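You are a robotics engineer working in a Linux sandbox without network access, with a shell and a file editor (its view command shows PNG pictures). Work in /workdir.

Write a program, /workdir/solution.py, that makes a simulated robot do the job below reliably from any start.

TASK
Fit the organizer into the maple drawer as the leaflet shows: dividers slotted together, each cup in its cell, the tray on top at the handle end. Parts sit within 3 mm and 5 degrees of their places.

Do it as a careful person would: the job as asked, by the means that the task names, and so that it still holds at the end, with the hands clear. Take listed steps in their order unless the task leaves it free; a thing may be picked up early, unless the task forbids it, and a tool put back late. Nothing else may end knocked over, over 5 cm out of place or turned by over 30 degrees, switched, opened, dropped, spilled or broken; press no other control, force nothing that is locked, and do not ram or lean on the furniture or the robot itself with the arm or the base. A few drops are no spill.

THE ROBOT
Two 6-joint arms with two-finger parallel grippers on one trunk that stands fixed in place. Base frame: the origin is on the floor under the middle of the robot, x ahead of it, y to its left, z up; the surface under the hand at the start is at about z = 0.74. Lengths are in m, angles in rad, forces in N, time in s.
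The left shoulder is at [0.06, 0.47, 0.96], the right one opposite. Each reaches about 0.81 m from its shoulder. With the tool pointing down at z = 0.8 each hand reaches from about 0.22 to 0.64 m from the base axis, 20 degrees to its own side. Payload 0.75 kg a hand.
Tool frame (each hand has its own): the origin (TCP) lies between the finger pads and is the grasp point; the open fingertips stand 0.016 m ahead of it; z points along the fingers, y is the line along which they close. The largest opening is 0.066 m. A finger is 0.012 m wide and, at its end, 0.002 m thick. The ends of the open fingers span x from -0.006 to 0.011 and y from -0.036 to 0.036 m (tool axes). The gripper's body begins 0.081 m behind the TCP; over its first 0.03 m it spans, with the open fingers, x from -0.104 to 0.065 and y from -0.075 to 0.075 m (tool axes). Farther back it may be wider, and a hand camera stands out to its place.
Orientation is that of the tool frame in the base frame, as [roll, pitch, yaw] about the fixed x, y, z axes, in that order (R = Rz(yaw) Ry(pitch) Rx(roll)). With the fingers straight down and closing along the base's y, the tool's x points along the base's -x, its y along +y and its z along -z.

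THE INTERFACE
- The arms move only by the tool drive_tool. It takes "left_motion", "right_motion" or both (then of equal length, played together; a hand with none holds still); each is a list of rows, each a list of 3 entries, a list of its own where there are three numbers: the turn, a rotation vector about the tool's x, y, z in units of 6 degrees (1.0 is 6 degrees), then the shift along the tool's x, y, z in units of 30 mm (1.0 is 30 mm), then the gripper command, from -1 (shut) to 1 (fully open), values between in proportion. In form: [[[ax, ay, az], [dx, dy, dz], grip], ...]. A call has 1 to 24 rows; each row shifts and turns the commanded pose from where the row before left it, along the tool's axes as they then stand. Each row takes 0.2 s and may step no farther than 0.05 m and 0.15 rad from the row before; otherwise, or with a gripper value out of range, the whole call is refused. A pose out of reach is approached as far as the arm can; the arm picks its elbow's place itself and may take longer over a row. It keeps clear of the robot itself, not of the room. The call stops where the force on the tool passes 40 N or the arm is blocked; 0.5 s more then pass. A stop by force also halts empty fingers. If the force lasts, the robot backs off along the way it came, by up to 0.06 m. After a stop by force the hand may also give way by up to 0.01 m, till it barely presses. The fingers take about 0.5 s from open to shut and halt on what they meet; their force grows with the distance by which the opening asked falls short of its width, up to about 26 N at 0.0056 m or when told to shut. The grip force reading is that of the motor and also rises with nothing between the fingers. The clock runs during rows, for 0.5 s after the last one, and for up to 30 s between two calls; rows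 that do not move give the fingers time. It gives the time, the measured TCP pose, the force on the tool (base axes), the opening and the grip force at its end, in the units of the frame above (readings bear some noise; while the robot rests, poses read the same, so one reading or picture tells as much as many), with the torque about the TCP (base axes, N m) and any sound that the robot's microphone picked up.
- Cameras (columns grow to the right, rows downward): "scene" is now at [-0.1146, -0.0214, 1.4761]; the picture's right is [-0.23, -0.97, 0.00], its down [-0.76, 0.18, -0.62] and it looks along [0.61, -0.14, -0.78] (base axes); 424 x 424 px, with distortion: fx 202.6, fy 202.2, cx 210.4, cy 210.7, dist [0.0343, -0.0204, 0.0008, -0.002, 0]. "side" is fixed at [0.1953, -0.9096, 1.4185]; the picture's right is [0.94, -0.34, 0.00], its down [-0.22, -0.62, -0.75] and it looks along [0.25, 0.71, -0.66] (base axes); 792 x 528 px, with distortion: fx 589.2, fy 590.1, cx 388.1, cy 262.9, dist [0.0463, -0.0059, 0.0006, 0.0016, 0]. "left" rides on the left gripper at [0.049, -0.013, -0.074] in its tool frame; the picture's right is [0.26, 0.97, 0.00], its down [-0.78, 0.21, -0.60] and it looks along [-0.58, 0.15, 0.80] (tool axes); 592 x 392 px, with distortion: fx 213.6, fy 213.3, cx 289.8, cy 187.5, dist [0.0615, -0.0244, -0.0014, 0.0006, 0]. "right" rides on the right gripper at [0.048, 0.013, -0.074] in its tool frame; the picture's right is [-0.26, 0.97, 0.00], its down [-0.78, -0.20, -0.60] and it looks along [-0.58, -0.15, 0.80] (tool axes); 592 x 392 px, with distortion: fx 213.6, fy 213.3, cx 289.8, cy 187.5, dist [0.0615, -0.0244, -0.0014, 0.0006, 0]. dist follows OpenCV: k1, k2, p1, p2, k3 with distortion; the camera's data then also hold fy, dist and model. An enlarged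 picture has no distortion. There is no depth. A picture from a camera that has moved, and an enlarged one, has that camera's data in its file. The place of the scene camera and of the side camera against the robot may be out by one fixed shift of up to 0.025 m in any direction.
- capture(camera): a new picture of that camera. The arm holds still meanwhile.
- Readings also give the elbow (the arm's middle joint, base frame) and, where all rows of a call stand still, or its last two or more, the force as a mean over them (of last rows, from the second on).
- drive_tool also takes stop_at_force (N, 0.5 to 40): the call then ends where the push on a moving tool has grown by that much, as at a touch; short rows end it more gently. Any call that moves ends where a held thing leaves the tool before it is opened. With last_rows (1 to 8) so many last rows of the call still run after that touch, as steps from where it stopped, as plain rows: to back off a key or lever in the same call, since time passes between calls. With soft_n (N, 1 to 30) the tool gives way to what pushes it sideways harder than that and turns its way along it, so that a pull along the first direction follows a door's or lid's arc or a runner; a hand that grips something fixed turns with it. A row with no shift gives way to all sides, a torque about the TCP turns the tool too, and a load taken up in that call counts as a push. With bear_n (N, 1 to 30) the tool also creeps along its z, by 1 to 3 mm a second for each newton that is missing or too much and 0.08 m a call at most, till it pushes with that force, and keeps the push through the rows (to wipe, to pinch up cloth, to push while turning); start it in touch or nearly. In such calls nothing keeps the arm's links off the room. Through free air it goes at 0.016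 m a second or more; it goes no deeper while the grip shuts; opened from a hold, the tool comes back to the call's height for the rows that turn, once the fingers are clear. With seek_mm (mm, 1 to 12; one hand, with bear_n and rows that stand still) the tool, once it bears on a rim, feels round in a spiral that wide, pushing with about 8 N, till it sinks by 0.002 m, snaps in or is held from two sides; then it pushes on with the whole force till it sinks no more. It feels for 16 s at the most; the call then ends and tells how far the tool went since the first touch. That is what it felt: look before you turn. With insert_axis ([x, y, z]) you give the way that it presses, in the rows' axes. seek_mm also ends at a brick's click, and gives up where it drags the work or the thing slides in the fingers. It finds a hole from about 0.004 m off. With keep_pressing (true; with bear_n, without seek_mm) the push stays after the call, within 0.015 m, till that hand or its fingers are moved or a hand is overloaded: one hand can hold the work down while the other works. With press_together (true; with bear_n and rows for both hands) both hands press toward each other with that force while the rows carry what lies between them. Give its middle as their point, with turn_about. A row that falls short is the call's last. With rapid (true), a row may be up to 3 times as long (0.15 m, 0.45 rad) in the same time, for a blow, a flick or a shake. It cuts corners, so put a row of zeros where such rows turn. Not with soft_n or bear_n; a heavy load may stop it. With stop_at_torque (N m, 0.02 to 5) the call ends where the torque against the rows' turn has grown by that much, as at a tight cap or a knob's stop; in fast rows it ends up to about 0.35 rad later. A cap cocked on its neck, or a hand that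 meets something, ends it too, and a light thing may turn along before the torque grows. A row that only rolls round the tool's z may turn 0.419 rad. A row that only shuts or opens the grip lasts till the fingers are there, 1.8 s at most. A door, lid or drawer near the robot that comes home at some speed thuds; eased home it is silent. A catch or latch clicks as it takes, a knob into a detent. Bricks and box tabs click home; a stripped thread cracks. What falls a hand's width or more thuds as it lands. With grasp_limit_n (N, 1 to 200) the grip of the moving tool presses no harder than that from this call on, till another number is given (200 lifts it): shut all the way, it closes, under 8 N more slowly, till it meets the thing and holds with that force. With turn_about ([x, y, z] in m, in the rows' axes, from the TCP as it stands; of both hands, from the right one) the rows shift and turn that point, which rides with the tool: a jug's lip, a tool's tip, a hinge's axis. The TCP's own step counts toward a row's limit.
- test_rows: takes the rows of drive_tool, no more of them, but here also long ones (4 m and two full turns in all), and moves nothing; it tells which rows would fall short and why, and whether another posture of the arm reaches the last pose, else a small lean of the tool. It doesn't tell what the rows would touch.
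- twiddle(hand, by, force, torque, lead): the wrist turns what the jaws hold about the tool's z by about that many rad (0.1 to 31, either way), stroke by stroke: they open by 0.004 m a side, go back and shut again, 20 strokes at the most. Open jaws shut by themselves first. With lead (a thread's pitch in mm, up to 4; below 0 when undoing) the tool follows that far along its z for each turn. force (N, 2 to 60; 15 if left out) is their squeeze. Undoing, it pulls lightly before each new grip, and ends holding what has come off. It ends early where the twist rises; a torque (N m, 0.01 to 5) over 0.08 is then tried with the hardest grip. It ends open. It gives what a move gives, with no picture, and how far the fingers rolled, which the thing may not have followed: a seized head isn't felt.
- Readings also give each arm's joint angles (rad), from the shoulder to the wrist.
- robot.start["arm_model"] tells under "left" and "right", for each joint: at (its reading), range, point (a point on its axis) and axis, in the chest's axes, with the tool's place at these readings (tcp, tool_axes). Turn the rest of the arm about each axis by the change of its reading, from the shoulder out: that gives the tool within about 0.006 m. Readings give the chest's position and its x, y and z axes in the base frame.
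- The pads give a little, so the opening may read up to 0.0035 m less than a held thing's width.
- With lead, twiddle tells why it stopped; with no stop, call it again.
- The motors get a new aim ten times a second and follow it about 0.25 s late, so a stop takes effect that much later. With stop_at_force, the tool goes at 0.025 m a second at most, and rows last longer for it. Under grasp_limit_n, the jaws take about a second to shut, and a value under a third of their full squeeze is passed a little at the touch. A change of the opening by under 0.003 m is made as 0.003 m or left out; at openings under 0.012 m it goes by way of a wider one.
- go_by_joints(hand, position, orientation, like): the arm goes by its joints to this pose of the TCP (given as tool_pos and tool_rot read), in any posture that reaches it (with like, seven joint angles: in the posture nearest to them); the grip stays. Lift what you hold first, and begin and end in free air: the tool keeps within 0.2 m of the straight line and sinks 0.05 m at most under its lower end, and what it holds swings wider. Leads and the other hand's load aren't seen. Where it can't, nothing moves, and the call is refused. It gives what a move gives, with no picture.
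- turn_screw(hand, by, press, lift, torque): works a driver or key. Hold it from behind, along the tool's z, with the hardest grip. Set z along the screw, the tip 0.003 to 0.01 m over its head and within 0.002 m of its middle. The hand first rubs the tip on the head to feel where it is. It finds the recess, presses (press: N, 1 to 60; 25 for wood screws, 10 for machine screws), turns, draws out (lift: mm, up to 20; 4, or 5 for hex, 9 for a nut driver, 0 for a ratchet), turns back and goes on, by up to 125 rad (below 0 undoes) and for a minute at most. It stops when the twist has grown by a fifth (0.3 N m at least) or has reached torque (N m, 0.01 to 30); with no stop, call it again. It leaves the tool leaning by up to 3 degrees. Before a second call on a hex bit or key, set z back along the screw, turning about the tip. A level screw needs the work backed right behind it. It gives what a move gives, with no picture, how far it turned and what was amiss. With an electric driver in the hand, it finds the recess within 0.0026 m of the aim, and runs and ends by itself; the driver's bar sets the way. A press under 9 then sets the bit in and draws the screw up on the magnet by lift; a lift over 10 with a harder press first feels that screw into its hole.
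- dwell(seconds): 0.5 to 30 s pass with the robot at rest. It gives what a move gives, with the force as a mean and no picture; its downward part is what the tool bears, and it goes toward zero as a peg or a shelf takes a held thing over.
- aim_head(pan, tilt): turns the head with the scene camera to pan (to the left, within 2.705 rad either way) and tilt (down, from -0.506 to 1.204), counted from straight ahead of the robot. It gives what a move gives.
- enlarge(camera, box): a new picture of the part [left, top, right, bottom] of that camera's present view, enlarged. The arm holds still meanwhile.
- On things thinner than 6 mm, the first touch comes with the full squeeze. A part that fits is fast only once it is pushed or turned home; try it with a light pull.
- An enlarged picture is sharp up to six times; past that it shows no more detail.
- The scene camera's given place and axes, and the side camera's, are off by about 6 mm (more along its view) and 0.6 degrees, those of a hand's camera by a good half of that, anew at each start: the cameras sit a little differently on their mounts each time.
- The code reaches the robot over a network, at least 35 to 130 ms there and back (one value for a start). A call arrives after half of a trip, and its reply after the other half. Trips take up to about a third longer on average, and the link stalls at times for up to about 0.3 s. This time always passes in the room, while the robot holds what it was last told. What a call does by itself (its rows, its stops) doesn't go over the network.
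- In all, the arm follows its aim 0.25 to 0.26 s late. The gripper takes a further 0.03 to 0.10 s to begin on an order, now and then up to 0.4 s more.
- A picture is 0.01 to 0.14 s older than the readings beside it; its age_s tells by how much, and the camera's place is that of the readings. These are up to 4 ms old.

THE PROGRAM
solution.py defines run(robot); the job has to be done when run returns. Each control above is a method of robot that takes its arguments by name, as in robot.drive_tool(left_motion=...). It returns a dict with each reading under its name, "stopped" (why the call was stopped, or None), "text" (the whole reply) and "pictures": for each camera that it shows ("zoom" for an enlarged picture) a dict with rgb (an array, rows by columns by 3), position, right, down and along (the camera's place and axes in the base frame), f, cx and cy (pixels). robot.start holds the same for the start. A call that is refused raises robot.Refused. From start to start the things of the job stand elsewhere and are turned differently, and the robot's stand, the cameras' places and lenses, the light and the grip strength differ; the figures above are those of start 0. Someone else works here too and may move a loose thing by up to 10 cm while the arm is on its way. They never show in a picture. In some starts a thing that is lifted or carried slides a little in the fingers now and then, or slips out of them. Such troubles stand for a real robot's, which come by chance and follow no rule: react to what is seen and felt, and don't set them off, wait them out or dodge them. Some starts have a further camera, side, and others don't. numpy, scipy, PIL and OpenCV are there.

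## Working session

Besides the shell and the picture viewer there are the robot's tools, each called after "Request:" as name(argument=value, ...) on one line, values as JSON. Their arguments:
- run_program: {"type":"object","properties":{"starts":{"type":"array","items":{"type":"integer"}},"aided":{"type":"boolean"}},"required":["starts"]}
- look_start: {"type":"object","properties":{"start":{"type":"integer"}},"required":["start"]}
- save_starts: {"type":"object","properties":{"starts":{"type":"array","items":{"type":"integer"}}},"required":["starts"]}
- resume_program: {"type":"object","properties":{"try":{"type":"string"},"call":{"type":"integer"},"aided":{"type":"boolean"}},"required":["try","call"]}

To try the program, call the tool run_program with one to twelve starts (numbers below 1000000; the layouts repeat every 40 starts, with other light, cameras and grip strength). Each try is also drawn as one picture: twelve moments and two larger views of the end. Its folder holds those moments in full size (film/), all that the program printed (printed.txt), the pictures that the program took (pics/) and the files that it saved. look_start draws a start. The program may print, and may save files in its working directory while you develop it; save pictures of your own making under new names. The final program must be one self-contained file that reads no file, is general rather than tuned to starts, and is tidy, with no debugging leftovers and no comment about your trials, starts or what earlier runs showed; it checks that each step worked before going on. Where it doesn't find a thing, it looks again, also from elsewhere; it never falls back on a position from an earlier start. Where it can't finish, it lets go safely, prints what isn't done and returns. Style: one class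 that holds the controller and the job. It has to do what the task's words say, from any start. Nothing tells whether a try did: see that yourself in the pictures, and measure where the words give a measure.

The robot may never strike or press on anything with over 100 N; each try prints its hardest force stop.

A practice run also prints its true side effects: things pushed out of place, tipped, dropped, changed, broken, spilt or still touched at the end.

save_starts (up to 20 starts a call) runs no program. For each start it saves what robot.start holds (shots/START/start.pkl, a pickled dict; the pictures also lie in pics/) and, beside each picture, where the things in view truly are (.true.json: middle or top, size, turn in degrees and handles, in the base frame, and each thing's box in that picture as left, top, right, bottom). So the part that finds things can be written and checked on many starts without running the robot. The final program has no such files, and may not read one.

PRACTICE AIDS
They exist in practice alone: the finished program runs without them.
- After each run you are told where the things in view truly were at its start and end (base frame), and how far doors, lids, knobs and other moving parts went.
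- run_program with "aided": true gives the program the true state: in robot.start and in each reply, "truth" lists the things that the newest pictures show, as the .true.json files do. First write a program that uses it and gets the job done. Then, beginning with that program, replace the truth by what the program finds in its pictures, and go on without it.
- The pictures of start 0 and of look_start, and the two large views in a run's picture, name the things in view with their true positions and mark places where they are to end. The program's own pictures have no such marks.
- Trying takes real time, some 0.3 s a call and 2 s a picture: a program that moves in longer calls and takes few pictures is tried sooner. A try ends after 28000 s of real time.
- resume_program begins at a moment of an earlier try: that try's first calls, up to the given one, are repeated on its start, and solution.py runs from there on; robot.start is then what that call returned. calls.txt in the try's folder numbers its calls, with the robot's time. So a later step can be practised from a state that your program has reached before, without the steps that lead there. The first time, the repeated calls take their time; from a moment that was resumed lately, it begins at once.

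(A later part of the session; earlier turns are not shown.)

```bash
cd /workdir && cat src/c_arm.py
```

```text
# ---------------------------------------------------------------- arms

JOINTS = [0, 1, 3, 4, 5, 6]
FINGERTIP = np.array([5, 0, 16]) * MM
FULL_OPENING = 0.066


def links(chain, angles):
    """How each of the six links has moved from where it is with all joints at zero."""
    turns = rot((angles[..., None] * chain.axes).reshape(-1, 3)).reshape(*angles.shape, 3, 3)
    poses = np.zeros((*angles.shape, 4, 4))
    poses[..., :3, :3], poses[..., 3, 3] = turns, 1
    poses[..., :3, 3] = chain.points - (turns @ chain.points[..., None])[..., 0]
    for k in range(1, 6):
        poses[..., k, :, :] = poses[..., k - 1, :, :] @ poses[..., k, :, :]
    return poses


def forward(chain, angles):
    return links(chain, angles)[..., 5, :, :] @ chain.tool


def screws(chain, angles):
    """The joints' axes as twists about the base frame's origin, in columns."""
    poses = links(chain, angles)
    axes = (poses[:, :3, :3] @ chain.axes[..., None])[..., 0]
    return np.c_[np.cross(apply(poses, chain.points[:, None])[:, 0], axes), axes].T


def make_chain(model, chest):
    axes, points, angles, limits = (np.array(model[key])[JOINTS] for key in ("axis", "point", "at", "range"))
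    chain = Record(axes=axes / np.linalg.norm(axes, axis=1, keepdims=True), points=points + chest)
    back = links(chain, -angles)
    return Record(axes=(back[:, :3, :3] @ chain.axes[..., None])[..., 0], limits=limits,
                  points=apply(back, chain.points[:, None])[:, 0],
                  tool=back[5] @ frame(model["tcp"] + chest, rot(rotvec(np.transpose(model["tool_axes"])))))


def inverse(chain, poses):
    """The joint angles, elbow up, for tool poses; the elbow is straight where they are out of reach."""
    shoulder, elbow, wrist = chain.points[[1, 2, 4]]
    motion = (poses @ inv(chain.tool)).reshape(-1, 4, 4)
    x, y, z = (apply(motion, wrist[None])[:, 0] - shoulder).T
    upper, lower = elbow - shoulder, wrist - elbow
    a, b = np.linalg.norm(upper), np.linalg.norm(lower)
    bend = np.arccos(np.clip((x * x + y * y + z * z - a * a - b * b) / (2 * a * b), -1, 1))
    rise = np.arctan2(np.hypot(x, y), z) - np.arctan2(b * np.sin(bend), a + b * np.cos(bend))
    angles = np.zeros((len(motion), 6))
    angles[:, 0] = np.arctan2(y, x) * np.sign(chain.axes[0, 2])
    angles[:, 1] = rise - np.arctan2(upper[0], upper[2])
    angles[:, 2] = rise + bend - np.arctan2(lower[0], lower[2]) - angles[:, 1]
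    basis = np.c_[chain.axes[3], chain.axes[4], np.cross(chain.axes[3], chain.axes[4])]
    rest = basis.T @ np.swapaxes(links(chain, angles)[:, 2, :3, :3], 1, 2) @ motion[:, :3, :3] @ basis
    angles[:, 3] = np.arctan2(rest[:, 1, 0], -rest[:, 2, 0])
    angles[:, 4] = np.arccos(np.clip(rest[:, 0, 0], -1, 1))
    angles[:, 5] = np.arctan2(rest[:, 0, 1], rest[:, 0, 2]) * np.sign(chain.axes[5] @ chain.axes[3])
    return angles.reshape(*poses.shape[:-2], 6)


def strain(chain, angles):
    """How awkward a posture is; infinite near the ends of the joints' travel or of the reach."""
    low, high = chain.limits.T + [[0.08], [-0.08]]
    low[2], low[3], high[3], low[4] = 0.5, -2.0, 2.0, 0.25
    cost = (np.maximum(1.0 - angles[..., 2], 0) / 0.35) ** 2 + 0.3 * angles[..., 3] ** 2 + 4 * np.maximum(np.abs(angles[..., 5]) - 2.6, 0) ** 2
    return np.where(((angles > low) & (angles < high)).all(-1), cost, np.inf)


def wedge(near, far, gap=6):
    """Points on the hull of two rectangles (x span, y span, z), given in mm."""
    ends = np.array([[[x, y, z] for x in xs for y in ys] for xs, ys, z in (near, far)], float).reshape(2, 2, 2, 3)
    counts = [int(np.linalg.norm(np.diff(ends, axis=k), axis=-1).max() / gap) + 2 for k in range(3)]
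    grid = np.array(list(product(*(np.linspace(0, 1, count) for count in counts))))
    weights = np.stack([1 - grid, grid], 2)[(grid % 1 == 0).any(1)]
    return np.einsum("na,nb,nc,abci->ni", weights[:, 0], weights[:, 1], weights[:, 2], ends) * MM


FINGER = [wedge(((0, 10), (0, 2), 16), ((-11, 17), (3, 14), -13), 7),
          wedge(((-11, 17), (3, 14), -13), ((-23, 24), (6, 26), -42), 11),
          wedge(((-26, 27), (6, 27), -42), ((-28, 29), (8, 28), -78), 15)]
PALM = [wedge(((-21, 21), (-77, 77), -78), ((-21, 21), (-77, 77), -104), 16),
        wedge(((-39, 33), (-30, 30), -87), ((-39, 25), (-30, 30), -220), 25),
        wedge(((-104, -96), (-22, 22), -95), ((-114, -39), (-22, 22), -122), 20),
        wedge(((-114, -39), (-22, 22), -122), ((-85, -39), (-22, 22), -142), 25)]
LENS = wedge(((50, 60), (3, 23), -69), ((36, 68), (3, 23), -90), 15)


def gripper(hand, opening):
    """The gripper's convex pieces as points in the tool's frame."""
    fingers = [(piece + [0, opening / 2, 0]) * [1, side, 1] for piece in FINGER for side in (-1, 1)]
    return fingers + PALM + [LENS * [1, 1 if hand == "right" else -1, 1]]


def gripper_points(hand, opening):
    """The gripper's points and the room that each is to be given."""
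    points = np.vstack(gripper(hand, opening))
    return points, np.interp(points[:, 2], [-0.08, 0.0], [8 * MM, 2 * MM])


def limbs(chain, angles):
    """Points along the middle of the upper arm and the forearm."""
    poses = links(chain, angles)
    shoulder, elbow, wrist = (apply(poses[..., k, :, :], chain.points[k:k + 1]) for k in (1, 2, 4))
    share = np.linspace(0, 1, 8)[:, None]
    return np.concatenate([shoulder + share * (elbow - shoulder), elbow + share * (wrist - elbow)], -2)


def pointing(position, target, roll=0.0):
    """The tool's pose with its fingers toward a target."""
    way = np.subtract(target, position)
    axis = np.cross(-UP, way)
    lean = axis / np.linalg.norm(axis) * np.arctan2(np.linalg.norm(axis), -way[2])
    return frame(position, rot(lean) @ np.diag([-1.0, 1, -1]) @ rot(UP * roll))


def distance(points, bodies, far=0.03):
    """Each point's distance from the nearest body, negative inside, and `far` at the most."""
    result = np.full(points.shape[:-1], far)
    for shape, pose in bodies:
        local = apply(inv(pose), points)
        near = ((local > shape.low.min(0) - far) & (local < shape.high.max(0) + far)).all(-1)
        local, best = local[near], result[near]
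        for low, high in zip(shape.low, shape.high):
            out = np.maximum(low - local, local - high)
            best = np.minimum(best, np.linalg.norm(np.maximum(out, 0), axis=1) + np.minimum(out.max(1), 0))
        result[near] = best
    return result


def block(x, y, z):
    return Record(low=np.array([[x[0], y[0], z[0]]]), high=np.array([[x[1], y[1], z[1]]])), np.eye(4)


# ---------------------------------------------------------------- grasps and places

def make_grasps(kind):
    """Every way to hold a part: the tool's pose in the part's frame, the width held, the opening to come with, a cost."""
    x, y, z = np.eye(3)
    leans = np.arange(-50, 51, 5)
    spots = []  # fingertips' place, closing axis, the side that the hand comes from, width, opening
    if kind in ("long", "cross"):
        half = SHAPES[kind].high[:, 0].max() / MM
        for a in np.arange(-140, 141, 10):
            if abs(a) < half - 10 and all(abs(a - slot) > 9 for slot in (CROSS_SLOTS if kind == "long" else LONG_SLOTS)):
                spots.append(((a, 0, 17), y, z, 6, 26))
                if a % 20 == 0:
                    spots += [((a, -1.5 * s, 20), z, s * y, 40, 60) for s in (-1, 1)]
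    elif kind == "tray":
        for a in np.arange(-80, 81, 20):
            spots += [((0, a, 9), x, z, 56, 66), ((0, a, 13), x, -z, 56, 66)]
            spots += [((26 * s, a, 11), x, z, 4, 22) for s in (-1, 1)]
            spots += [((14 * s, a, 11), z, s * x, 22, 44) for s in (-1, 1)]
    else:
        for across, other in ((x, y), (y, x)):
            spots += [(44 * z, across, z, 55, 66), (16 * z, across, -z, 53, 66)]
            spots += [(44 * z + 26 * s * across, across, z, 3, 22) for s in (-1, 1)]
            spots += [(25 * z + 8 * s * other, across, s * other, 54, 66) for s in (-1, 1)]
    found = []
    for (tip, closing, side, width, opening), flip in product(spots, (-1, 1)):
        axes = np.c_[np.cross(flip * closing, -side), flip * closing, -side] @ rot(np.outer(leans * DEG, y))
        poses = np.array([frame(np.array(tip) * MM, turned) for turned in axes]) @ frame(-FINGERTIP)
        free = distance(apply(poses, gripper_points("left", opening * MM)[0]), [(SHAPES[kind], np.eye(4))], 2 * MM).min(1) > MM
        lever = np.hypot(*tip[:2]) * SHAPES[kind].corners.max() / 0.008
        cost = (leans / 40) ** 2 + (lever * MM) ** 2 + 0.5 * (width < 5) + 3 * (side[2] < 0.5)
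        found += [(pose, width * MM, opening * MM, own) for pose, own in zip(poses[free], cost[free])]
    return Record(**dict(zip(("pose", "width", "opening", "cost"), map(np.array, zip(*found)))))


# Each part's kind and its place in the drawer, in the leaflet's order.
PLAN = {
    "first long divider": ("long", flat(0, -0.035, 0.008)),
    "second long divider": ("long", flat(0, 0.035, 0.008)),
    "first cross divider": ("cross", flat(0.085, 0, 0.008, 90 * DEG)),
    "second cross divider": ("cross", flat(0.020, 0, 0.008, 90 * DEG)),
    "white cup": ("white", flat(0.0525, 0.069, 0.008)),
    "blue cup": ("blue", flat(0.0525, -0.069, 0.008)),
    "tray": ("tray", flat(-0.100, 0, 0.048))}
SYMMETRY = {"drawer": 1, "rack": 1, "board": 2, "long": 1, "cross": 2, "white": 4, "blue": 4, "tray": 2}


def alike(kind, pose):
    """The poses in which a part looks as it does in this one."""
    return [pose @ flat(0, 0, 0, 2 * np.pi * k / SYMMETRY[kind]) for k in range(SYMMETRY[kind])]
```

```bash
cd /workdir && cat src/d_robot.py
```

```text
# ---------------------------------------------------------------- the robot at work

# A joint stops this far short of its aim, and droops by about this much (rad).
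FRICTION = np.array([4.3, 12.5, 7.0, 2.7, 2.2, 7.0]) * 1e-3
SAG = np.array([0.0, -22.0, -4.0, 0.0, 0.0, 0.0]) * 1e-3
JOINT_ERROR = np.array([0.03, 0.025, 0.035, 0.06, 0.05, 0.04])
BACK_OFF = frame((0, 0, -0.06))
CARRY_Z = TABLE_Z + 0.125
HAND_OVER_COST = 3.0
PARTNER = dict(zip(HANDS, HANDS[::-1]))
WATCH_FROM = {"left": (0.34, 0.32, 1.10), "right": (0.34, -0.46, 1.10)}


def spread(shift, turn):
    """Six standard deviations from millimetres and degrees."""
    return np.r_[np.ones(3) * shift * MM, np.ones(3) * turn * DEG]


PLAY = spread(0.4, 0.17)


class Fitter:
    """Estimates where everything is, drives the arms, and does the job."""

    def __init__(self, robot):
        self.robot = robot
        start = robot.start
        self.lens = start["pictures"]
        self.kind = {"drawer": "drawer", "rack": "rack", **{name: kind for name, (kind, _) in PLAN.items()}}
        self.grasps = {kind: make_grasps(kind) for kind, _ in PLAN.values()}
        self.chain = {hand: make_chain(start["arm_model"][hand], np.array(start["chest position"])) for hand in HANDS}
        self.angles, self.width = {}, {}
        self.note(start)
        self.sag = {hand: SAG.copy() for hand in HANDS}
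        self.aim = {hand: forward(self.chain[hand], self.angles[hand] + SAG) for hand in HANDS}
        self.opening = dict.fromkeys(HANDS, FULL_OPENING)
        self.rest = {hand: inverse(self.chain[hand], pointing(WATCH_FROM[hand], (0.5, -0.08, TABLE_Z))) for hand in HANDS}
        nodes = ["scene camera", *self.kind] + [hand + part for hand in HANDS for part in ("", " joints", " camera")]
        self.slot = {name: slice(6 * k, 6 * k + 6) for k, name in enumerate(nodes)}
        self.covariance = np.zeros((6 * len(nodes),) * 2)
        self.parent, self.local, self.slack, self.mount = {}, {}, {}, {}
        for hand in HANDS:
            self.slack[hand] = np.zeros(6)
            self.mount[hand] = inv(forward(self.chain[hand], self.angles[hand])) @ camera_pose(self.lens[hand])
            self.set(hand, hand + " joints", self.pose(hand + " joints"), PLAY)
            self.set(hand + " camera", hand, self.pose(hand) @ self.mount[hand], spread(2.5, 0.25))
            self.covariance[self.slot[hand + " joints"], self.slot[hand + " joints"]] = np.diag(JOINT_ERROR ** 2)

    # ------------------------------------------------------------ the estimate: a tree of poses

    def pose(self, name):
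        if name is None:
            return np.eye(4)
        if name.endswith(" joints"):
            hand = name.split()[0]
            return forward(self.chain[hand], self.angles[hand] + self.slack[hand])
        return self.pose(self.parent[name]) @ self.local[name]

    def influence(self, name):
        """How the errors of the state move a node, as twists about the base frame's origin."""
        if name is None:
            return np.zeros((6, len(self.covariance)))
        result = self.influence(self.parent.get(name))
        if name.endswith(" joints"):
            hand = name.split()[0]
            result[:, self.slot[name]] = screws(self.chain[hand], self.angles[hand] + self.slack[hand])
        else:
            result[:, self.slot[name]] = adjoint(self.pose(name))
        return result

    def set(self, name, parent, pose, deviations, about=None):
        """Starts a node afresh at a pose, riding on a parent."""
        self.parent[name], self.local[name] = parent, inv(self.pose(parent)) @ pose
        self.covariance[self.slot[name]] = self.covariance[:, self.slot[name]] = 0
        self.loosen(name, deviations, about)

    def loosen(self, name, deviations, about=None):
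        """Allows that a node has moved, along and about the axes of the given pose or its own."""
        root = np.diag(deviations) if about is None else adjoint(inv(self.pose(name)) @ about) * deviations
        self.covariance[self.slot[name], self.slot[name]] += root @ root.T

    def correct(self, change):
        for name, slot in self.slot.items():
            if name in self.local:
                self.local[name] = self.local[name] @ nudge(np.eye(4), change[slot])
            elif name.endswith(" joints"):
                self.slack[name.split()[0]] += change[slot]

    def bodies(self, names):
        return [(SHAPES[self.kind[name]], self.pose(name)) for name in names]

    def known(self, *but):
        return [name for name in self.kind if name in self.local and name not in but]

    def held(self, hand):
        return [name for name in PLAN if self.parent.get(name) == hand]

    def corners(self, *names):
        return np.vstack([apply(pose, shape.corners) for shape, pose in self.bodies(names)])

    # ------------------------------------------------------------ looking

    def shoot(self, camera, points=None):
        """A picture, enlarged to the given points if there are any."""
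        if points is None:
            picture = self.robot.capture(camera=camera)["pictures"][camera]
        else:
            lens = self.lens[camera]
            size = np.array(lens["rgb"].shape[1::-1])
            whole = Record(pose=self.pose(camera + " camera"), f=lens["f"], centre=np.array([lens["cx"], lens["cy"]]))
            pixels = project(whole, points)[0].clip(0, size)
            half = np.clip(((np.ptp(pixels, axis=0) + 8) / size).max(), 1 / 6, 1) * size / 2
            middle = np.clip((pixels.min(0) + pixels.max(0)) / 2, half, size - half)
            box = np.round(np.r_[middle - half, middle + half]).astype(int).tolist()
            picture = self.robot.enlarge(camera=camera, box=box)["pictures"]["zoom"]
        if camera in HANDS:
            self.angles[camera] = inverse(self.chain[camera], camera_pose(picture) @ inv(self.mount[camera]))
        return picture

    def view(self, camera, picture):
        """The picture, seen from where the camera truly is, with the robot's own parts struck out."""
        view = make_view(picture)
        view.pose = self.pose(camera + " camera")
        ball = 0.045 * np.vstack([np.eye(3), -np.eye(3)])
        for hand in HANDS:
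            pieces = [apply(self.pose(hand), piece) for piece in gripper(hand, self.width[hand])]
            if hand == camera:
                pieces = pieces[:2 * len(FINGER)]
            else:
                pieces += [(limb[:, None] + ball).reshape(-1, 3) for limb in np.split(limbs(self.chain[hand], self.angles[hand]), 2)]
            for piece in pieces:
                pixels, depth = project(view, piece)
                if (depth > 0.008).any():
                    hull = cv2.convexHull(pixels[depth > 0.008].clip(-9000, 9000).astype(np.int32))
                    cv2.fillConvexPoly(view.free, hull, 0)
                    cv2.polylines(view.free, [hull], True, 0, 1 + int(2 * MM * view.f / max(depth.max(), 0.1)))
        return view

    def measure(self, camera, picture, names, reach=40):
        """Corrects the estimate by a picture; gives the share of each thing's edges that it confirms."""
        view, shares = self.view(camera, picture), {}
        for attempt in range(3):
            view.pose, eye = self.pose(camera + " camera"), self.influence(camera + " camera")
            slope = np.vstack([adjoint(frame(-self.pose(name)[:3, 3])) @ (self.influence(name) - eye) for name in names])
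            prior = slope @ self.covariance @ slope.T + 1e-10 * np.eye(len(slope))
            found = fit(view, self.bodies(names), self.bodies(self.known(*names)), prior, reach)
            if found is None:
                break
            shares.update((name, share) for name, share, count in zip(names, found.share, found.count) if count >= 10)
            confirmed = [name for name in names if shares.get(name, 1) > CONFIRMED]
            if len(confirmed) < len(names):
                names = confirmed
                if names:
                    continue
                break
            gain = self.covariance @ slope.T
            self.correct(gain @ np.linalg.solve(prior, found.twist))
            if attempt < 2 and np.abs(found.twist.reshape(-1, 6) / spread(12, 1.5)).max() > 1:
                reach = 3
                continue
            self.covariance -= gain @ np.linalg.solve(np.eye(len(slope)) + found.information @ prior, found.information) @ gain.T
            self.covariance = (self.covariance + self.covariance.T) / 2
            break
        return shares

    def look(self, camera, names, points=None):
        return self.measure(camera, self.shoot(camera, points), names)

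    def panorama(self):
        """The whole work area, enlarged."""
        lens = self.lens["scene"]
        whole = Record(pose=self.pose("scene camera"), f=lens["f"], centre=np.array([lens["cx"], lens["cy"]]))
        middles = project(whole, [(0.5, y, TABLE_Z + 0.02) for y in (0.3, -0.08, -0.45)])[0].astype(int)
        return stitch([self.robot.enlarge(camera="scene", box=[int(u - 64), int(v - 64), int(u + 64), int(v + 64)])["pictures"]["zoom"]
                       for u, v in middles])

    def search(self, picture, group, area, step):
        """Looks over an area for things that stand together ({name: pose in the group}); takes them into the estimate."""
        shapes = [(SHAPES[self.kind[name]], pose) for name, pose in group.items()]
        first, others = next(iter(group)), self.bodies(self.known(*group))
        view = self.view("scene", picture)
        above = overhead(view, others)
        results = []
        for _, guess in scan(above, shapes, area, np.arange(0, 360 / SYMMETRY[self.kind[first]], step) * DEG)[:4]:
            ray = np.r_[guess[:3, 3] - view.pose[:3, 3], 0, 0, 0] * (0.025 if first == "drawer" else 0.004)
            lean = 1 if first in ("drawer", "rack") else 5
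            whole = np.diag(spread(3, [lean, lean, step]) ** 2) + np.outer(ray, ray)
            placed = [(shape, guess @ pose) for shape, pose in shapes]
            carry = np.vstack([adjoint(frame(guess[:3, 3] - pose[:3, 3])) for _, pose in placed])
            found = fit(view, placed, others, carry @ whole @ carry.T)
            if found is not None:
                results.append((found.good.mean(), found.score, nudge(guess, found.twist[:6])))
        share, _, pose = max(results, key=lambda result: result[0], default=(0, 0, None))
        return pose if share > CONFIRMED else None

    # ------------------------------------------------------------ moving

    def note(self, reply):
        for hand in HANDS:
            turn = Rotation.from_euler("xyz", reply[hand + "_tool_rot"]).as_matrix()
            self.angles[hand] = inverse(self.chain[hand], frame(reply[hand + "_tool_pos"], turn))
            self.width[hand] = reply[hand + "_grip_width"]

    def joints(self, hand, poses):
        """The joint readings at which the tool is truly at these poses."""
        return inverse(self.chain[hand], poses @ inv(self.local[hand])) - self.slack[hand]

    def drive(self, hand, aims):
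        """Plays commanded poses as rows; gives the reason if the robot stopped."""
        rows, before = [], self.angles[hand]
        for aim in aims:
            step = offset(np.eye(4), inv(self.aim[hand]) @ aim)
            count = int(max(np.linalg.norm(step[:3]) / 0.045, np.linalg.norm(step[3:]) / 0.14)) + 1
            for k in range(count):
                shift = rot(-step[3:] * k / count) @ step[:3] / count
                rows.append([(step[3:] / count / (6 * DEG)).tolist(), (shift / 0.03).tolist(), 2 * self.opening[hand] / FULL_OPENING - 1])
            self.aim[hand] = aim
        for first in range(0, len(rows), 24):
            reply = self.robot.drive_tool(**{hand + "_motion": rows[first:first + 24]})
            self.note(reply)
            if reply["stopped"]:
                self.aim[hand] = forward(self.chain[hand], self.angles[hand] + self.sag[hand])
                break
        # The part of the arm's error that the joint offsets don't explain changes as the arm moves.
        kept, slot = np.exp(-0.03 - np.abs(self.angles[hand] - before).max() / 0.3), self.slot[hand]
        self.local[hand] = nudge(np.eye(4), kept * offset(np.eye(4), self.local[hand]))
        self.covariance[slot] *= kept
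        self.covariance[:, slot] *= kept
        self.loosen(hand, PLAY * np.sqrt(1 - kept ** 2))
        return reply["stopped"]

    def follow(self, hand, postures, adapt=True):
        """Leads the joints through postures, one to a row, making up for their friction and sag."""
        steps = np.diff(np.vstack([self.angles[hand], postures]), axis=0)
        travel = np.abs(steps).max(1, keepdims=True) + 1e-9
        lead = FRICTION * np.clip(steps / travel * travel.sum() / 1.2e-3, -1, 1)
        aims = forward(self.chain[hand], postures + self.sag[hand] + lead)
        stopped = self.drive(hand, [*aims, aims[-1], aims[-1]])
        if adapt and not stopped:
            self.sag[hand] += 0.6 * np.clip(postures[-1] - self.angles[hand], -0.02, 0.02)
        return stopped

    def move(self, hand, goal, speed=0.06, adapt=True):
        """Takes the tool straight to a pose."""
        start = self.pose(hand)
        twist = offset(start, goal)
        count = int(max(np.linalg.norm(twist[:3]), 0.2 * np.linalg.norm(twist[3:])) / speed / 0.2) + 1
        return self.follow(hand, self.joints(hand, np.array([nudge(start, twist * share) for share in eased(count)])), adapt)

    def steer(self, hand, goal, points, tolerance, tries=6):
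        """Moves till the given points, which ride with the tool, are within a tolerance (x, y, z) of where the goal has them."""
        for _ in range(tries):
            miss = apply(goal @ inv(self.pose(hand)), points) - points
            if np.linalg.norm(miss / tolerance, axis=1).max() < 1:
                return True
            before = self.pose(hand)
            if self.move(hand, goal):
                raise RuntimeError("the arm was stopped")
            points = apply(self.pose(hand) @ inv(before), points)
        return False

    def jaws(self, hand, opening):
        self.opening[hand] = opening
        self.drive(hand, [self.aim[hand]] * 3)

    def obstacles(self, *but):
        """The table, the things that stand on it, and the room behind the drawer where the leaflet stands."""
        result = [block((-1, 2), (-2, 2), (0, TABLE_Z))]
        if "drawer" in self.local:
            corners = self.corners("drawer")
            result.append(block((corners[:, 0].max() + 0.07, 2), corners[:, 1].mean() + np.array([-0.3, 0.3]), (0, 1.02)))
        return result + self.bodies(self.known(*but))

    def cloud(self, hand):
        """Points on the gripper and on what it holds, in the tool's frame."""
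        parts = [apply(self.local[name], SHAPES[self.kind[name]].points[::8]) for name in self.held(hand)]
        return np.vstack([gripper_points(hand, self.opening[hand])[0], *parts])

    def clearance(self, hand, postures):
        """The least distance of the arm from everything else in each posture, up to 3 cm."""
        other = PARTNER[hand]
        points = apply(forward(self.chain[hand], postures + self.slack[hand]), self.cloud(hand))
        gap = distance(points, self.obstacles(*self.held(hand))).min(-1)
        for theirs, room in ((apply(self.pose(other), self.cloud(other)), 0.0), (limbs(self.chain[other], self.angles[other]), 0.06)):
            tree = cKDTree(theirs)
            for mine, own in ((points, 0.0), (limbs(self.chain[hand], postures), 0.06)):
                gap = np.minimum(gap, tree.query(mine, distance_upper_bound=0.03 + room + own)[0].min(-1) - room - own)
        return gap

    def travel(self, hand, goal):
        """Goes to a posture by a way that keeps clear of everything."""
        start, chain = self.angles[hand], self.chain[hand]
        ends = self.clearance(hand, np.array([start, goal]))
        random = np.random.default_rng(0)
        middle = forward(chain, (start + goal) / 2)
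        bends = [(start + goal) / 2]
        bends += [inverse(chain, nudge(middle, np.r_[-0.3 * rise, 0, rise, 0, 0, 0] + random.normal(size=6) * spread(400, 60) * rise))
                  for rise in np.linspace(0.03, 0.25, 60)]
        best = -np.inf, None
        for bend in bends:
            path = curve(start, bend, goal, np.linspace(0, 1, 25))
            need = np.minimum(0.025, np.interp(np.linspace(0, 1, 25), [0, 0.15, 0.85, 1], [ends[0] - MM, 0.025, 0.025, ends[1] - MM]))
            if np.isfinite(strain(chain, path[3:-3])).all():
                best = max(best, ((self.clearance(hand, path) - need).min(), bend), key=lambda entry: entry[0])
                if best[0] >= 0:
                    break
        if best[0] < -0.018:
            raise RuntimeError("no free way for the arm")
        path = curve(start, best[1], goal, np.linspace(0, 1, 25))
        count = int(np.abs(np.diff(path, axis=0) * [1.3, 1.3, 1.3, 1, 1, 0.7]).max(1).sum() / 0.075) + 3
        if self.follow(hand, curve(start, best[1], goal, eased(count))):
            raise RuntimeError("the arm was stopped")
```

```bash
cd /workdir && cat src/e_job.py src/z_dev.py dev/lib.py mos.py
```

```text
    # ------------------------------------------------------------ finding the things

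    def survey(self):
        """Finds the drawer, the rack with the dividers, the cups and the tray."""
        picture = self.panorama()
        if "drawer" not in self.local:
            pose = self.search(picture, {"drawer": np.eye(4)}, ((0.3, 0.7), (-0.35, 0.2)), 3)
            if pose is None:
                return
            self.local["scene camera"] = lifted(self.local["scene camera"], TABLE_Z - pose[2, 3])
            self.set("drawer", None, level(pose), spread([30, 30, 0.3], [0.05, 0.05, 5]))
            self.measure("scene", picture, ["drawer"], 4)
        if "rack" not in self.local:
            group = {"rack": np.eye(4), **{name: flat(0, slot * MM, 6 * MM) for name, slot in zip(PLAN, (21, 63, -63, -21))}}
            pose = self.search(picture, group, ((0.3, 0.7), (0.0, 0.55)), 3)
            if pose is not None:
                self.set("rack", None, level(pose), spread([20, 20, 0.3], [0.05, 0.05, 5]))
                for name in list(group)[1:]:
                    self.set(name, "rack", level(pose) @ group[name], spread([2, 0.4, 0.2], [1.2, 0.1, 0.3]))
                self.measure("scene", picture, list(group), 4)
        for name in ("blue cup", "white cup", "tray"):
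            if name not in self.local:
                pose = self.search(picture, {name: flat(0, 0, 3 * MM)}, WORK_AREA, 4 if name == "tray" else 10)
                if pose is not None:
                    self.set(name, None, pose, spread([10, 10, 3], 5))
                    self.look("scene", [name], self.corners(name))

    def calibrate(self, hand):
        """Looks at the drawer from several postures, which shows the errors of the joints and of the camera."""
        side = 1 if hand == "left" else -1
        centre = self.pose("drawer")[:3, 3]
        self.look(hand, ["drawer"], self.corners("drawer") * 2 - centre)
        for x, y, z, roll in ((0.34, 0.28, 1.04, 1.7), (0.50, 0.22, 1.04, 0.0), (0.45, 0.04, 1.0, 0.9), (0.32, 0.05, 1.0, -2.0)):
            posture = self.joints(hand, pointing((x, side * y - 0.06, z), centre))
            posture[5] = -side * roll
            if np.isfinite(strain(self.chain[hand], posture)):
                self.travel(hand, posture)
                self.look(hand, ["drawer"])
        self.travel(hand, self.rest[hand])

    # ------------------------------------------------------------ planning

    def rate(self, name, hand, pose):
        """What each grasp would cost this hand with the part at this pose."""
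        grasps = self.grasps[self.kind[name]]
        tools = pose @ grasps.pose
        stops = np.array([tools, tools @ BACK_OFF, lifted(tools, CARRY_Z - pose[2, 3])])
        cost = strain(self.chain[hand], self.joints(hand, stops)).mean(0)
        for opening in set(grasps.opening):
            chosen = np.isfinite(cost) & (grasps.opening == opening)
            points, room = gripper_points(hand, opening)
            gap = (distance(apply(tools[chosen], points), self.obstacles(name), 0.014) - room).min(1)
            cost[chosen] += np.where(gap > 0, (np.maximum(6 * MM - gap, 0) / (4 * MM)) ** 2, np.inf)
        return cost

    def meeting(self, name, holds):
        """The easiest pose in the air at which both hands can hold the part ({hand: tool in the part's frame})."""
        left, right = (apply(holds[hand] @ inv(self.chain[hand].tool), self.chain[hand].points[4]) for hand in HANDS)
        across = Rotation.align_vectors([[0, 1, 0]], [left - right])[0].as_matrix()
        turns = Rotation.from_euler("yxz", list(product(range(0, 360, 15), (-20, 0, 20), (-40, -20, 0, 20, 40))), degrees=True)
        poses = np.array([frame(-turn @ (left + right) / 2, turn) for turn in turns.as_matrix() @ across])
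        places = np.array([frame(place) for place in product((0.3, 0.38), (-0.08, 0, 0.08), (1.05, 1.12, 1.19))])
        poses = (places[:, None] @ poses).reshape(-1, 4, 4)
        corners = apply(poses, SHAPES[self.kind[name]].corners)
        poses = poses[(corners[..., 2].min(1) > CARRY_Z + 0.03) & (corners[..., 0].max(1) < 0.58)]
        cost = 5 * (poses[:, 2, 3] - CARRY_Z)
        for hand, hold in holds.items():
            cost += strain(self.chain[hand], self.joints(hand, np.array([poses @ hold, poses @ hold @ BACK_OFF]))).mean(0)
            cost += 1 + (poses @ hold)[:, 2, 2]
        return (cost.min(), poses[cost.argmin()]) if len(cost) else (np.inf, None)

    def plan(self, name):
        """Chooses the grasp, or the two grasps of a hand-over, that take a part to its place."""
        kind, place = PLAN[name]
        grasps, places = self.grasps[kind], alike(kind, place)
        picks = {hand: self.rate(name, hand, self.pose(name)) for hand in HANDS}
        best = Record(cost=np.inf)
        for hand, giver in PARTNER.items():
            puts = np.array([self.rate(name, hand, self.pose("drawer") @ place) for place in places])
            own = puts.min(0) + grasps.cost
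            for k in np.argsort(own + picks[hand])[:1]:
                if own[k] + picks[hand][k] < best.cost:
                    best = Record(cost=own[k] + picks[hand][k], holds={hand: k}, place=places[puts[:, k].argmin()])
            theirs = picks[giver] + 0.5 * grasps.cost + HAND_OVER_COST
            firsts = np.argsort(theirs)[:400]
            clouds = np.array([apply(grasps.pose[j], gripper_points(giver, grasps.opening[j])[0][::3]) for j in firsts])
            pairs = []
            for k in np.argsort(own)[:30]:
                if own[k] + theirs.min() < best.cost:
                    tree = cKDTree(apply(grasps.pose[k], gripper_points(hand, grasps.opening[k])[0]))
                    gap = tree.query(clouds, distance_upper_bound=0.05)[0].min(1)
                    cost = own[k] + theirs[firsts] + np.where(gap > 0.02, (np.maximum(0.04 - gap, 0) / 0.015) ** 2, np.inf)
                    pairs += [(cost[j], firsts[j], k) for j in np.argsort(cost)[:3]]
            for cost, j, k in sorted(pairs)[:12]:
                if cost < best.cost:
                    more, pose = self.meeting(name, {giver: grasps.pose[j], hand: grasps.pose[k]})
                    if cost + 0.5 * more < best.cost:
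                        best = Record(cost=cost + 0.5 * more, holds={giver: j, hand: k}, place=places[puts[:, k].argmin()], meeting=pose)
        if not np.isfinite(best.cost):
            raise RuntimeError("no way to carry it")
        return best

    # ------------------------------------------------------------ handling

    def neighbours(self, name):
        """The things that a part stands in or with."""
        parent = self.parent[name]
        return [other for other in self.known(name) if parent is not None and parent in (other, self.parent[other])]

    def grasp(self, name, hand, index):
        """Closes a hand on a part, wherever that is."""
        grasps = self.grasps[self.kind[name]]
        hold, names = grasps.pose[index], [name] + self.neighbours(name)
        self.jaws(hand, grasps.opening[index])
        self.travel(hand, self.joints(hand, self.pose(name) @ hold @ BACK_OFF))
        for back, tolerance in ((0.03, 2 * MM), (0.0, 1.3 * MM)):
            if self.look(hand, names).get(name, 0) < CONFIRMED:
                raise RuntimeError("it isn't where it was")
            goal = self.pose(name) @ hold @ frame((0, 0, -back))
            self.steer(hand, goal, apply(self.pose(hand), FINGERTIP[None]), tolerance * np.array([1, 1, 2]))
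        self.jaws(hand, 0.0)
        if abs(self.width[hand] - grasps.width[index]) > 4 * MM:
            raise RuntimeError("the fingers didn't close on it")
        # The fingers bring the part to their middle and square it up.
        seen = offset(np.eye(4), inv(self.pose(hand)) @ self.pose(name) @ hold) * [1, 0, 1, 0, 1, 0]
        pose = self.pose(hand) @ nudge(np.eye(4), seen) @ inv(hold)
        self.set(name, hand, pose, spread([1, 0.4, 1], [1, 1.5, 0.7]), self.pose(hand) @ frame(FINGERTIP))

    def hand_over(self, name, plan):
        (giver, first), (hand, second) = plan.holds.items()
        grasps = self.grasps[self.kind[name]]
        self.travel(giver, self.joints(giver, plan.meeting @ inv(self.local[name])))
        self.watch(name, [])
        self.grasp(name, hand, second)
        self.jaws(giver, grasps.opening[first])
        self.move(giver, self.pose(giver) @ BACK_OFF)
        self.travel(giver, self.rest[giver])

    def watch(self, name, others):
        """Measures how a part lies in the hand, with the cameras that see it from outside."""
        hand = self.parent[name]
        self.loosen(name, spread([1.5, 0.1, 1.5], [0.2, 2, 0.2]), self.pose(hand) @ frame(FINGERTIP))
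        shares = [self.look(camera, [name] + others, self.corners(name, *others)).get(name, 0) for camera in ("scene", PARTNER[hand])]
        if max(shares) < CONFIRMED:
            raise RuntimeError("it isn't seen in the hand")

    def put(self, name, place):
        """Lowers a held part into its place, stopping to look above the drawer's walls and above the liner."""
        hand = self.parent[name]

        def tool(height):
            return self.pose("drawer") @ lifted(place, height - place[2, 3]) @ inv(self.local[name])

        self.travel(hand, self.joints(hand, tool(CARRY_Z - TABLE_Z)))
        self.watch(name, ["drawer"])
        self.look(hand, [name, "drawer"])
        for height in (0.079, 0.055):
            if height > place[2, 3] + 0.015:
                self.steer(hand, tool(height), self.corners(name), spread([1.2, 1.2, 4], 0)[:3])
                self.watch(name, ["drawer"])
                self.steer(hand, tool(height), self.corners(name), spread([0.7, 0.7, 4], 0)[:3], 10)
        self.move(hand, tool(place[2, 3]), 0.03, adapt=False)
        self.watch(name, ["drawer"])
        pose = self.pose(name)
        self.jaws(hand, self.release)
        self.set(name, "drawer", self.pose("drawer") @ place, spread(2, 1.5))
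        self.move(hand, self.pose(hand) @ BACK_OFF)
        self.travel(hand, self.rest[hand])

    def error(self, name):
        """How far a part is from its place: metres and radians."""
        kind, place = PLAN[name]
        twists = [offset(self.pose("drawer") @ pose, self.pose(name)) for pose in alike(kind, place)]
        return min(((np.linalg.norm(twist[:3]), np.linalg.norm(twist[3:])) for twist in twists), key=lambda pair: pair[1])

    def install(self, name):
        plan = self.plan(name)
        hand, index = next(iter(plan.holds.items()))
        self.grasp(name, hand, index)
        self.move(hand, lifted(self.pose(hand), CARRY_Z - self.corners(name)[:, 2].min()))
        if len(plan.holds) > 1:
            self.hand_over(name, plan)
        self.release = self.grasps[self.kind[name]].opening[list(plan.holds.values())[-1]]
        self.put(name, plan.place)
        for camera in ("scene", *HANDS):
            self.look(camera, [name, "drawer"], self.corners("drawer"))
        print(name, np.array(self.error(name)) / [MM, DEG])

    def work(self):
        for hand in HANDS:
            self.travel(hand, self.rest[hand])
        self.robot.aim_head(pan=-0.12, tilt=0.85)
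        self.set("scene camera", None, camera_pose(self.shoot("scene")), spread(15, 0.5))
        self.survey()
        for hand in HANDS:
            self.calibrate(hand)
        for name in PLAN:
            self.install(name)


def run(robot):
    Fitter(robot).work()


# ======================= development only
import pickle, time, traceback, sys, os
np.set_printoptions(suppress=True, linewidth=220, precision=2)
_LOG = open('dev.txt', 'w')
_STATE = Record(calls=0, truth=None, n=0, t=0)
def dlog(*a):
    print(f'[{_STATE.calls}]', *a, file=_LOG, flush=True)
class _Rec:
    def __init__(s, robot):
        s._r = robot; s.start = robot.start; s.Refused = robot.Refused; s.log = []
    def __getattr__(s, name):
        def call(**k):
            r = getattr(s._r, name)(**k); _STATE.calls += 1
            if r.get('truth'): _STATE.truth = r['truth']
            _STATE.t = r.get('time_s', _STATE.t); _STATE.reply = r
            s.log.append((name, k, {a: (b if a != 'pictures' else {c: {d: e for d, e in p.items() if d != 'rgb'} for c, p in b.items()}) for a, b in r.items()}))
            if r.get('stopped') or 'reach' in r.get('text', '') or 'short' in r.get('text', ''): dlog('REPLY', name, r.get('stopped'), '|', r['text'][:260].replace('\n', ' '))
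            return r
        return call
_KIND = {'maple drawer case': 'drawer', 'long divider': 'long', 'cross divider': 'cross', 'blue organizer cup': 'blue', 'white organizer cup': 'white', 'sliding top tray': 'tray', 'divider board': 'rack'}
def _wrap(name, after=None, before=None):
    old = getattr(Fitter, name)
    def new(self, *a, **k):
        t0 = time.time(); pre = before(self, *a, **k) if before else None
        r = old(self, *a, **k)
        if after: after(self, r, time.time() - t0, pre, *a, **k)
        return r
    setattr(Fitter, name, new)
def _tw(t): return str(np.round(t / spread(1, 1), 1))
def _short(n): return ''.join(w[0] for w in n.split()) if ' ' in n else n
_fit = fit
def fit(view, targets, others, covariance, *a, **k):
    r = _fit(view, targets, others, covariance, *a, **k); _STATE.fit = view, r; _STATE.fits.append(r)
    return r
_STATE.fits = []
def _draw(v, r, fn):
    scale = 2 if v.rgb.shape[1] < 700 else 1
    im = cv2.resize(v.rgb[..., ::-1], None, fx=scale, fy=scale, interpolation=cv2.INTER_CUBIC)
    m = cv2.resize(v.free.astype(np.uint8), None, fx=scale, fy=scale, interpolation=cv2.INTER_NEAREST)
    cv2.drawContours(im, cv2.findContours(m, cv2.RETR_LIST, cv2.CHAIN_APPROX_SIMPLE)[0], -1, (255, 128, 0), 1)
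    if r is not None:
        for u, n, g in zip(r.edges.pixel, r.edges.normal, r.good):
            t = n[::-1] * [1, -1]; a = (u + .5 - 2 * t) * scale - .5; b = (u + .5 + 2 * t) * scale - .5
            cv2.line(im, tuple((a * 16).astype(int).tolist()), tuple((b * 16).astype(int).tolist()), (0, 255, 0) if g else (0, 0, 255), 1, cv2.LINE_AA, 4)
    cv2.imwrite(fn, im, [cv2.IMWRITE_JPEG_QUALITY, 85])
def _rel(self, n):
    if n in PLAN and 'drawer' in self.local and n in self.local:
        k, p = PLAN[n]; A = inv(self.pose('drawer')) @ self.pose(n)
        t = min((offset(np.eye(4), inv(q) @ A) for q in alike(k, p)), key=lambda t: np.linalg.norm(t[3:]))
        if np.abs(t[:2]).max() < .03:
            J = adjoint(inv(self.pose(n))) @ (self.influence(n) - self.influence('drawer'))
            return ' rel ' + _tw(t) + ' sd ' + str(np.round(np.sqrt(np.diag(J @ self.covariance @ J.T)) / spread(1, 1), 2))
    return ''
def _m0(self, camera, picture, names, *a, **k):
    _STATE.fits = []; return inv(self.pose(camera + ' camera')) @ self.pose(names[0])
def _m1(self, r, dt, pre, camera, picture, names, *a, **k):
    v, f = _STATE.fit
    if f is None or len(r) and min(r.values()) < CONFIRMED: f = _STATE.fits[0]
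    _draw(v, f, f'fit{_STATE.calls:03d}_{camera}.jpg')
    post = inv(self.pose(camera + ' camera')) @ self.pose(names[0]) if names[0] in self.local else pre
    dlog(f'  look {camera} {dt:.1f}s x{len(_STATE.fits)}', ' '.join(f'{_short(n)}:{s:.2f}' for n, s in r.items()), 'n', None if f is None else f.count, 'inn', _tw(offset(np.eye(4), inv(pre) @ post)), _rel(self, names[0]))
_wrap('measure', _m1, _m0)
def _s1(self, r, dt, pre, picture, group, *a, **k):
    dlog(f'search {list(group)[0]} {dt:.1f}s', None if r is None else np.round(r[:3, 3], 3), [None if f is None else (round(f.good.mean(), 2), round(f.score)) for f in _STATE.fits])
_wrap('search', _s1, lambda *a, **k: _STATE.fits.clear())
def _f1(self, r, dt, pre, hand, postures, *a, **k):
    c = self.chain[hand]; e = offset(forward(c, postures[-1]), forward(c, self.angles[hand]))
    dlog(f'    mv {hand[0]} n{len(postures)} d{np.linalg.norm(forward(c, postures[-1])[:3, 3] - forward(c, pre)[:3, 3]) * 1e3:.1f} err', np.round(e[:3] * 1e3, 1), 'q', np.round((self.angles[hand] - postures[-1]) * 1e3, 1), 'w', self.width[hand], 'F', _STATE.reply.get(hand + '_contact_force'))
    _STATE.moves.append((hand, pre, postures[-1], self.angles[hand], inverse(c, self.aim[hand]), len(postures), _STATE.calls))
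_STATE.moves = []
_wrap('follow', _f1, lambda self, hand, *a, **k: self.angles[hand].copy())
def _g(self, name, k):
    g = self.grasps[self.kind[name]]; T = g.pose[k]
    return f'tip {np.round(apply(T, FINGERTIP) * 1e3)} z {np.round(T[:3, 2], 2)} x {np.round(T[:3, 0], 1)} w {g.width[k] * 1e3:.0f}'
_wrap('plan', lambda self, r, dt, pre, name, *a, **k: dlog(f'PLAN {name} {dt:.1f}s cost {r.cost:.1f}', {h: _g(self, name, k) for h, k in r.holds.items()}, np.round(r.meeting[:3, 3], 2) if len(r.holds) > 1 else ''))
for _n in ('grasp', 'hand_over', 'put', 'calibrate', 'press', 'locate'):
    if hasattr(Fitter, _n): _wrap(_n, None, lambda self, *a, _n=_n, **k: dlog(_n.upper(), [x for x in a if isinstance(x, str)], f't={_STATE.t}'))
_wrap('calibrate', lambda self, r, dt, pre, hand: dlog('  slack', np.round(self.slack[hand] * 1e3), 'mount', _tw(offset(self.mount[hand], self.local[hand + ' camera']))))
_wrap('jaws', lambda self, r, dt, pre, hand, o: dlog('    jaws', hand, o, self.width[hand]))
_wrap('travel', lambda self, r, dt, pre, hand, goal: dlog(f'    travel {hand} {dt:.1f}s', np.round(goal, 2)))
def run(robot):
    rec = _Rec(robot); t0 = time.time(); c0 = time.process_time()
    f = Fitter(rec)
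    try: f.work()
    except Exception:
        dlog(traceback.format_exc()); print(traceback.format_exc()[-600:])
    finally:
        print('real', round(time.time() - t0), 'cpu', round(time.process_time() - c0), 'calls', _STATE.calls, 'sim', _STATE.t)
        pickle.dump(dict(log=rec.log, moves=_STATE.moves, start={a: (b if a != 'pictures' else {c: {d: e for d, e in p.items() if d != 'rgb'} for c, p in b.items()}) for a, b in robot.start.items()}), open('log.pkl', 'wb'))
import sys,json,glob,pickle,time,os
sys.path.insert(0,'/workdir')
from mos import mosaic
open('/tmp/sol_lib.py','w').write(''.join(open(_f).read() for _f in sorted(glob.glob('/workdir/src/[a-y]_*.py'))))
exec(compile(open('/tmp/sol_lib.py').read(),'/tmp/sol_lib.py','exec'))
np.set_printoptions(suppress=True,linewidth=200,precision=3)
def load(fn):
    p=json.load(open(fn[:-4]+'.json')); p['rgb']=cv2.imread(fn)[...,::-1].copy(); return p
KIND={'maple drawer case':'drawer','long divider':'long','cross divider':'cross','blue organizer cup':'blue','white organizer cup':'white','sliding top tray':'tray','divider board':'rack'}
def tposes(things):
    out=[]
    for t in things:
        k=KIND.get(t['name'])
        if not k: continue
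        y=np.radians(t['yaw']+(90 if k=='rack' else 0)); T=flat(*t['centre'][:2],t['centre'][2]-t['size'][2]/2,y)
        if k=='drawer': T=T@frame([.0275,0,0])
        out.append((k,T))
    return out
def truth(s):
    T={}
    for f in glob.glob(f'/workdir/shots/{s%40}/pics/*.true.json'):
        for t in json.load(open(f))['things']: T[(t['name'],tuple(t['centre']))]=t
    o=tposes([T[k] for k in sorted(T)])
    if not any(k=='rack' for k,_ in o):
        d=[T for k,T in o if k in('long','cross')]; R=d[0].copy(); R[:3,3]=np.mean([T[:3,3] for T in d],0); R[2,3]=.74; o.append(('rack',R))
    return o
def draw(v,r,scale=2):
    im=cv2.resize(v.rgb[...,::-1],None,fx=scale,fy=scale,interpolation=cv2.INTER_CUBIC)
    m=cv2.resize(v.free.astype(np.uint8),None,fx=scale,fy=scale,interpolation=cv2.INTER_NEAREST)
    cs,_=cv2.findContours(m,cv2.RETR_LIST,cv2.CHAIN_APPROX_SIMPLE); cv2.drawContours(im,cs,-1,(255,128,0),1)
    if r is not None:
      for u,n,g in zip(r.edges.pixel,r.edges.normal,r.good):
        t=n[::-1]*[1,-1]; a=(u+.5-2*t)*scale-.5;b=(u+.5+2*t)*scale-.5
        cv2.line(im,tuple((a*16).astype(int).tolist()),tuple((b*16).astype(int).tolist()),(0,255,0) if g else (0,0,255),1,cv2.LINE_AA,4)
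    return im
def staged(s):
    """A Fitter with the true layout of a start, arms at rest."""
    st=pickle.load(open(f'/workdir/shots/{s}/start.pkl','rb')); f=Fitter(Record(start=st)); t=dict(truth(s))
    for h in HANDS: f.angles[h]=f.rest[h].copy()
    for n in ('drawer','rack'): f.set(n,None,t[n],spread(1,1))
    for n,slot in zip(PLAN,(21,63,-63,-21)): f.set(n,'rack',t['rack']@flat(0,slot*MM,.006),spread(1,1))
    for n in ('white cup','blue cup','tray'): f.set(n,None,t[f.kind[n]],spread(1,1))
    return f
def gdesc(f,name,k):
    g=f.grasps[f.kind[name]]; T=g.pose[k]; p=apply(T,FINGERTIP)*1e3
    return f'({p[0]:.0f},{p[1]:.0f} l{np.degrees(np.arcsin(T[0,2]+T[1,2])):.0f} w{g.width[k]*1e3:.0f})'
def snaps(d,which='post'):
    """Yields (snapshot, Fitter in that state, picture)."""
    d='/workdir/runs/'+d; L=pickle.load(open(d+'/log.pkl','rb')); st=L['start']
    for c,p in st['pictures'].items(): p['rgb']=cv2.imread(f'{d}/pics/000_{c}.png')
    f=Fitter(Record(start=st))
    for s in pickle.load(open(d+'/snap.pkl','rb')):
        if s['wide']: continue
        for k,v in s[which].items(): setattr(f,k,v)
        fn=s['file']
        yield s,f,dict(s['pic'],rgb=cv2.imread(fn)[...,::-1].copy())
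import cv2,sys,numpy as np,os
def mosaic(fs,cols,out,scale=1.0):
    ims=[cv2.imread(f) if isinstance(f,str) else f for f in fs]
    H=max(i.shape[0] for i in ims);W=max(i.shape[1] for i in ims)
    rows=(len(ims)+cols-1)//cols
    M=np.zeros((H*rows,W*cols,3),np.uint8)
    for k,im in enumerate(ims):
        im=im.copy()
        if isinstance(fs[k],str): cv2.putText(im,os.path.basename(fs[k])[:-4],(3,14),0,0.5,(0,255,255),1)
        M[k//cols*H:k//cols*H+im.shape[0],k%cols*W:k%cols*W+im.shape[1]]=im
    if scale!=1: M=cv2.resize(M,None,fx=scale,fy=scale,interpolation=cv2.INTER_AREA if scale<1 else cv2.INTER_CUBIC)
    cv2.imwrite(out,M)
if __name__=='__main__':
    mosaic(sys.argv[3:],int(sys.argv[1]),'/workdir/v/m.png',float(sys.argv[2]))
```

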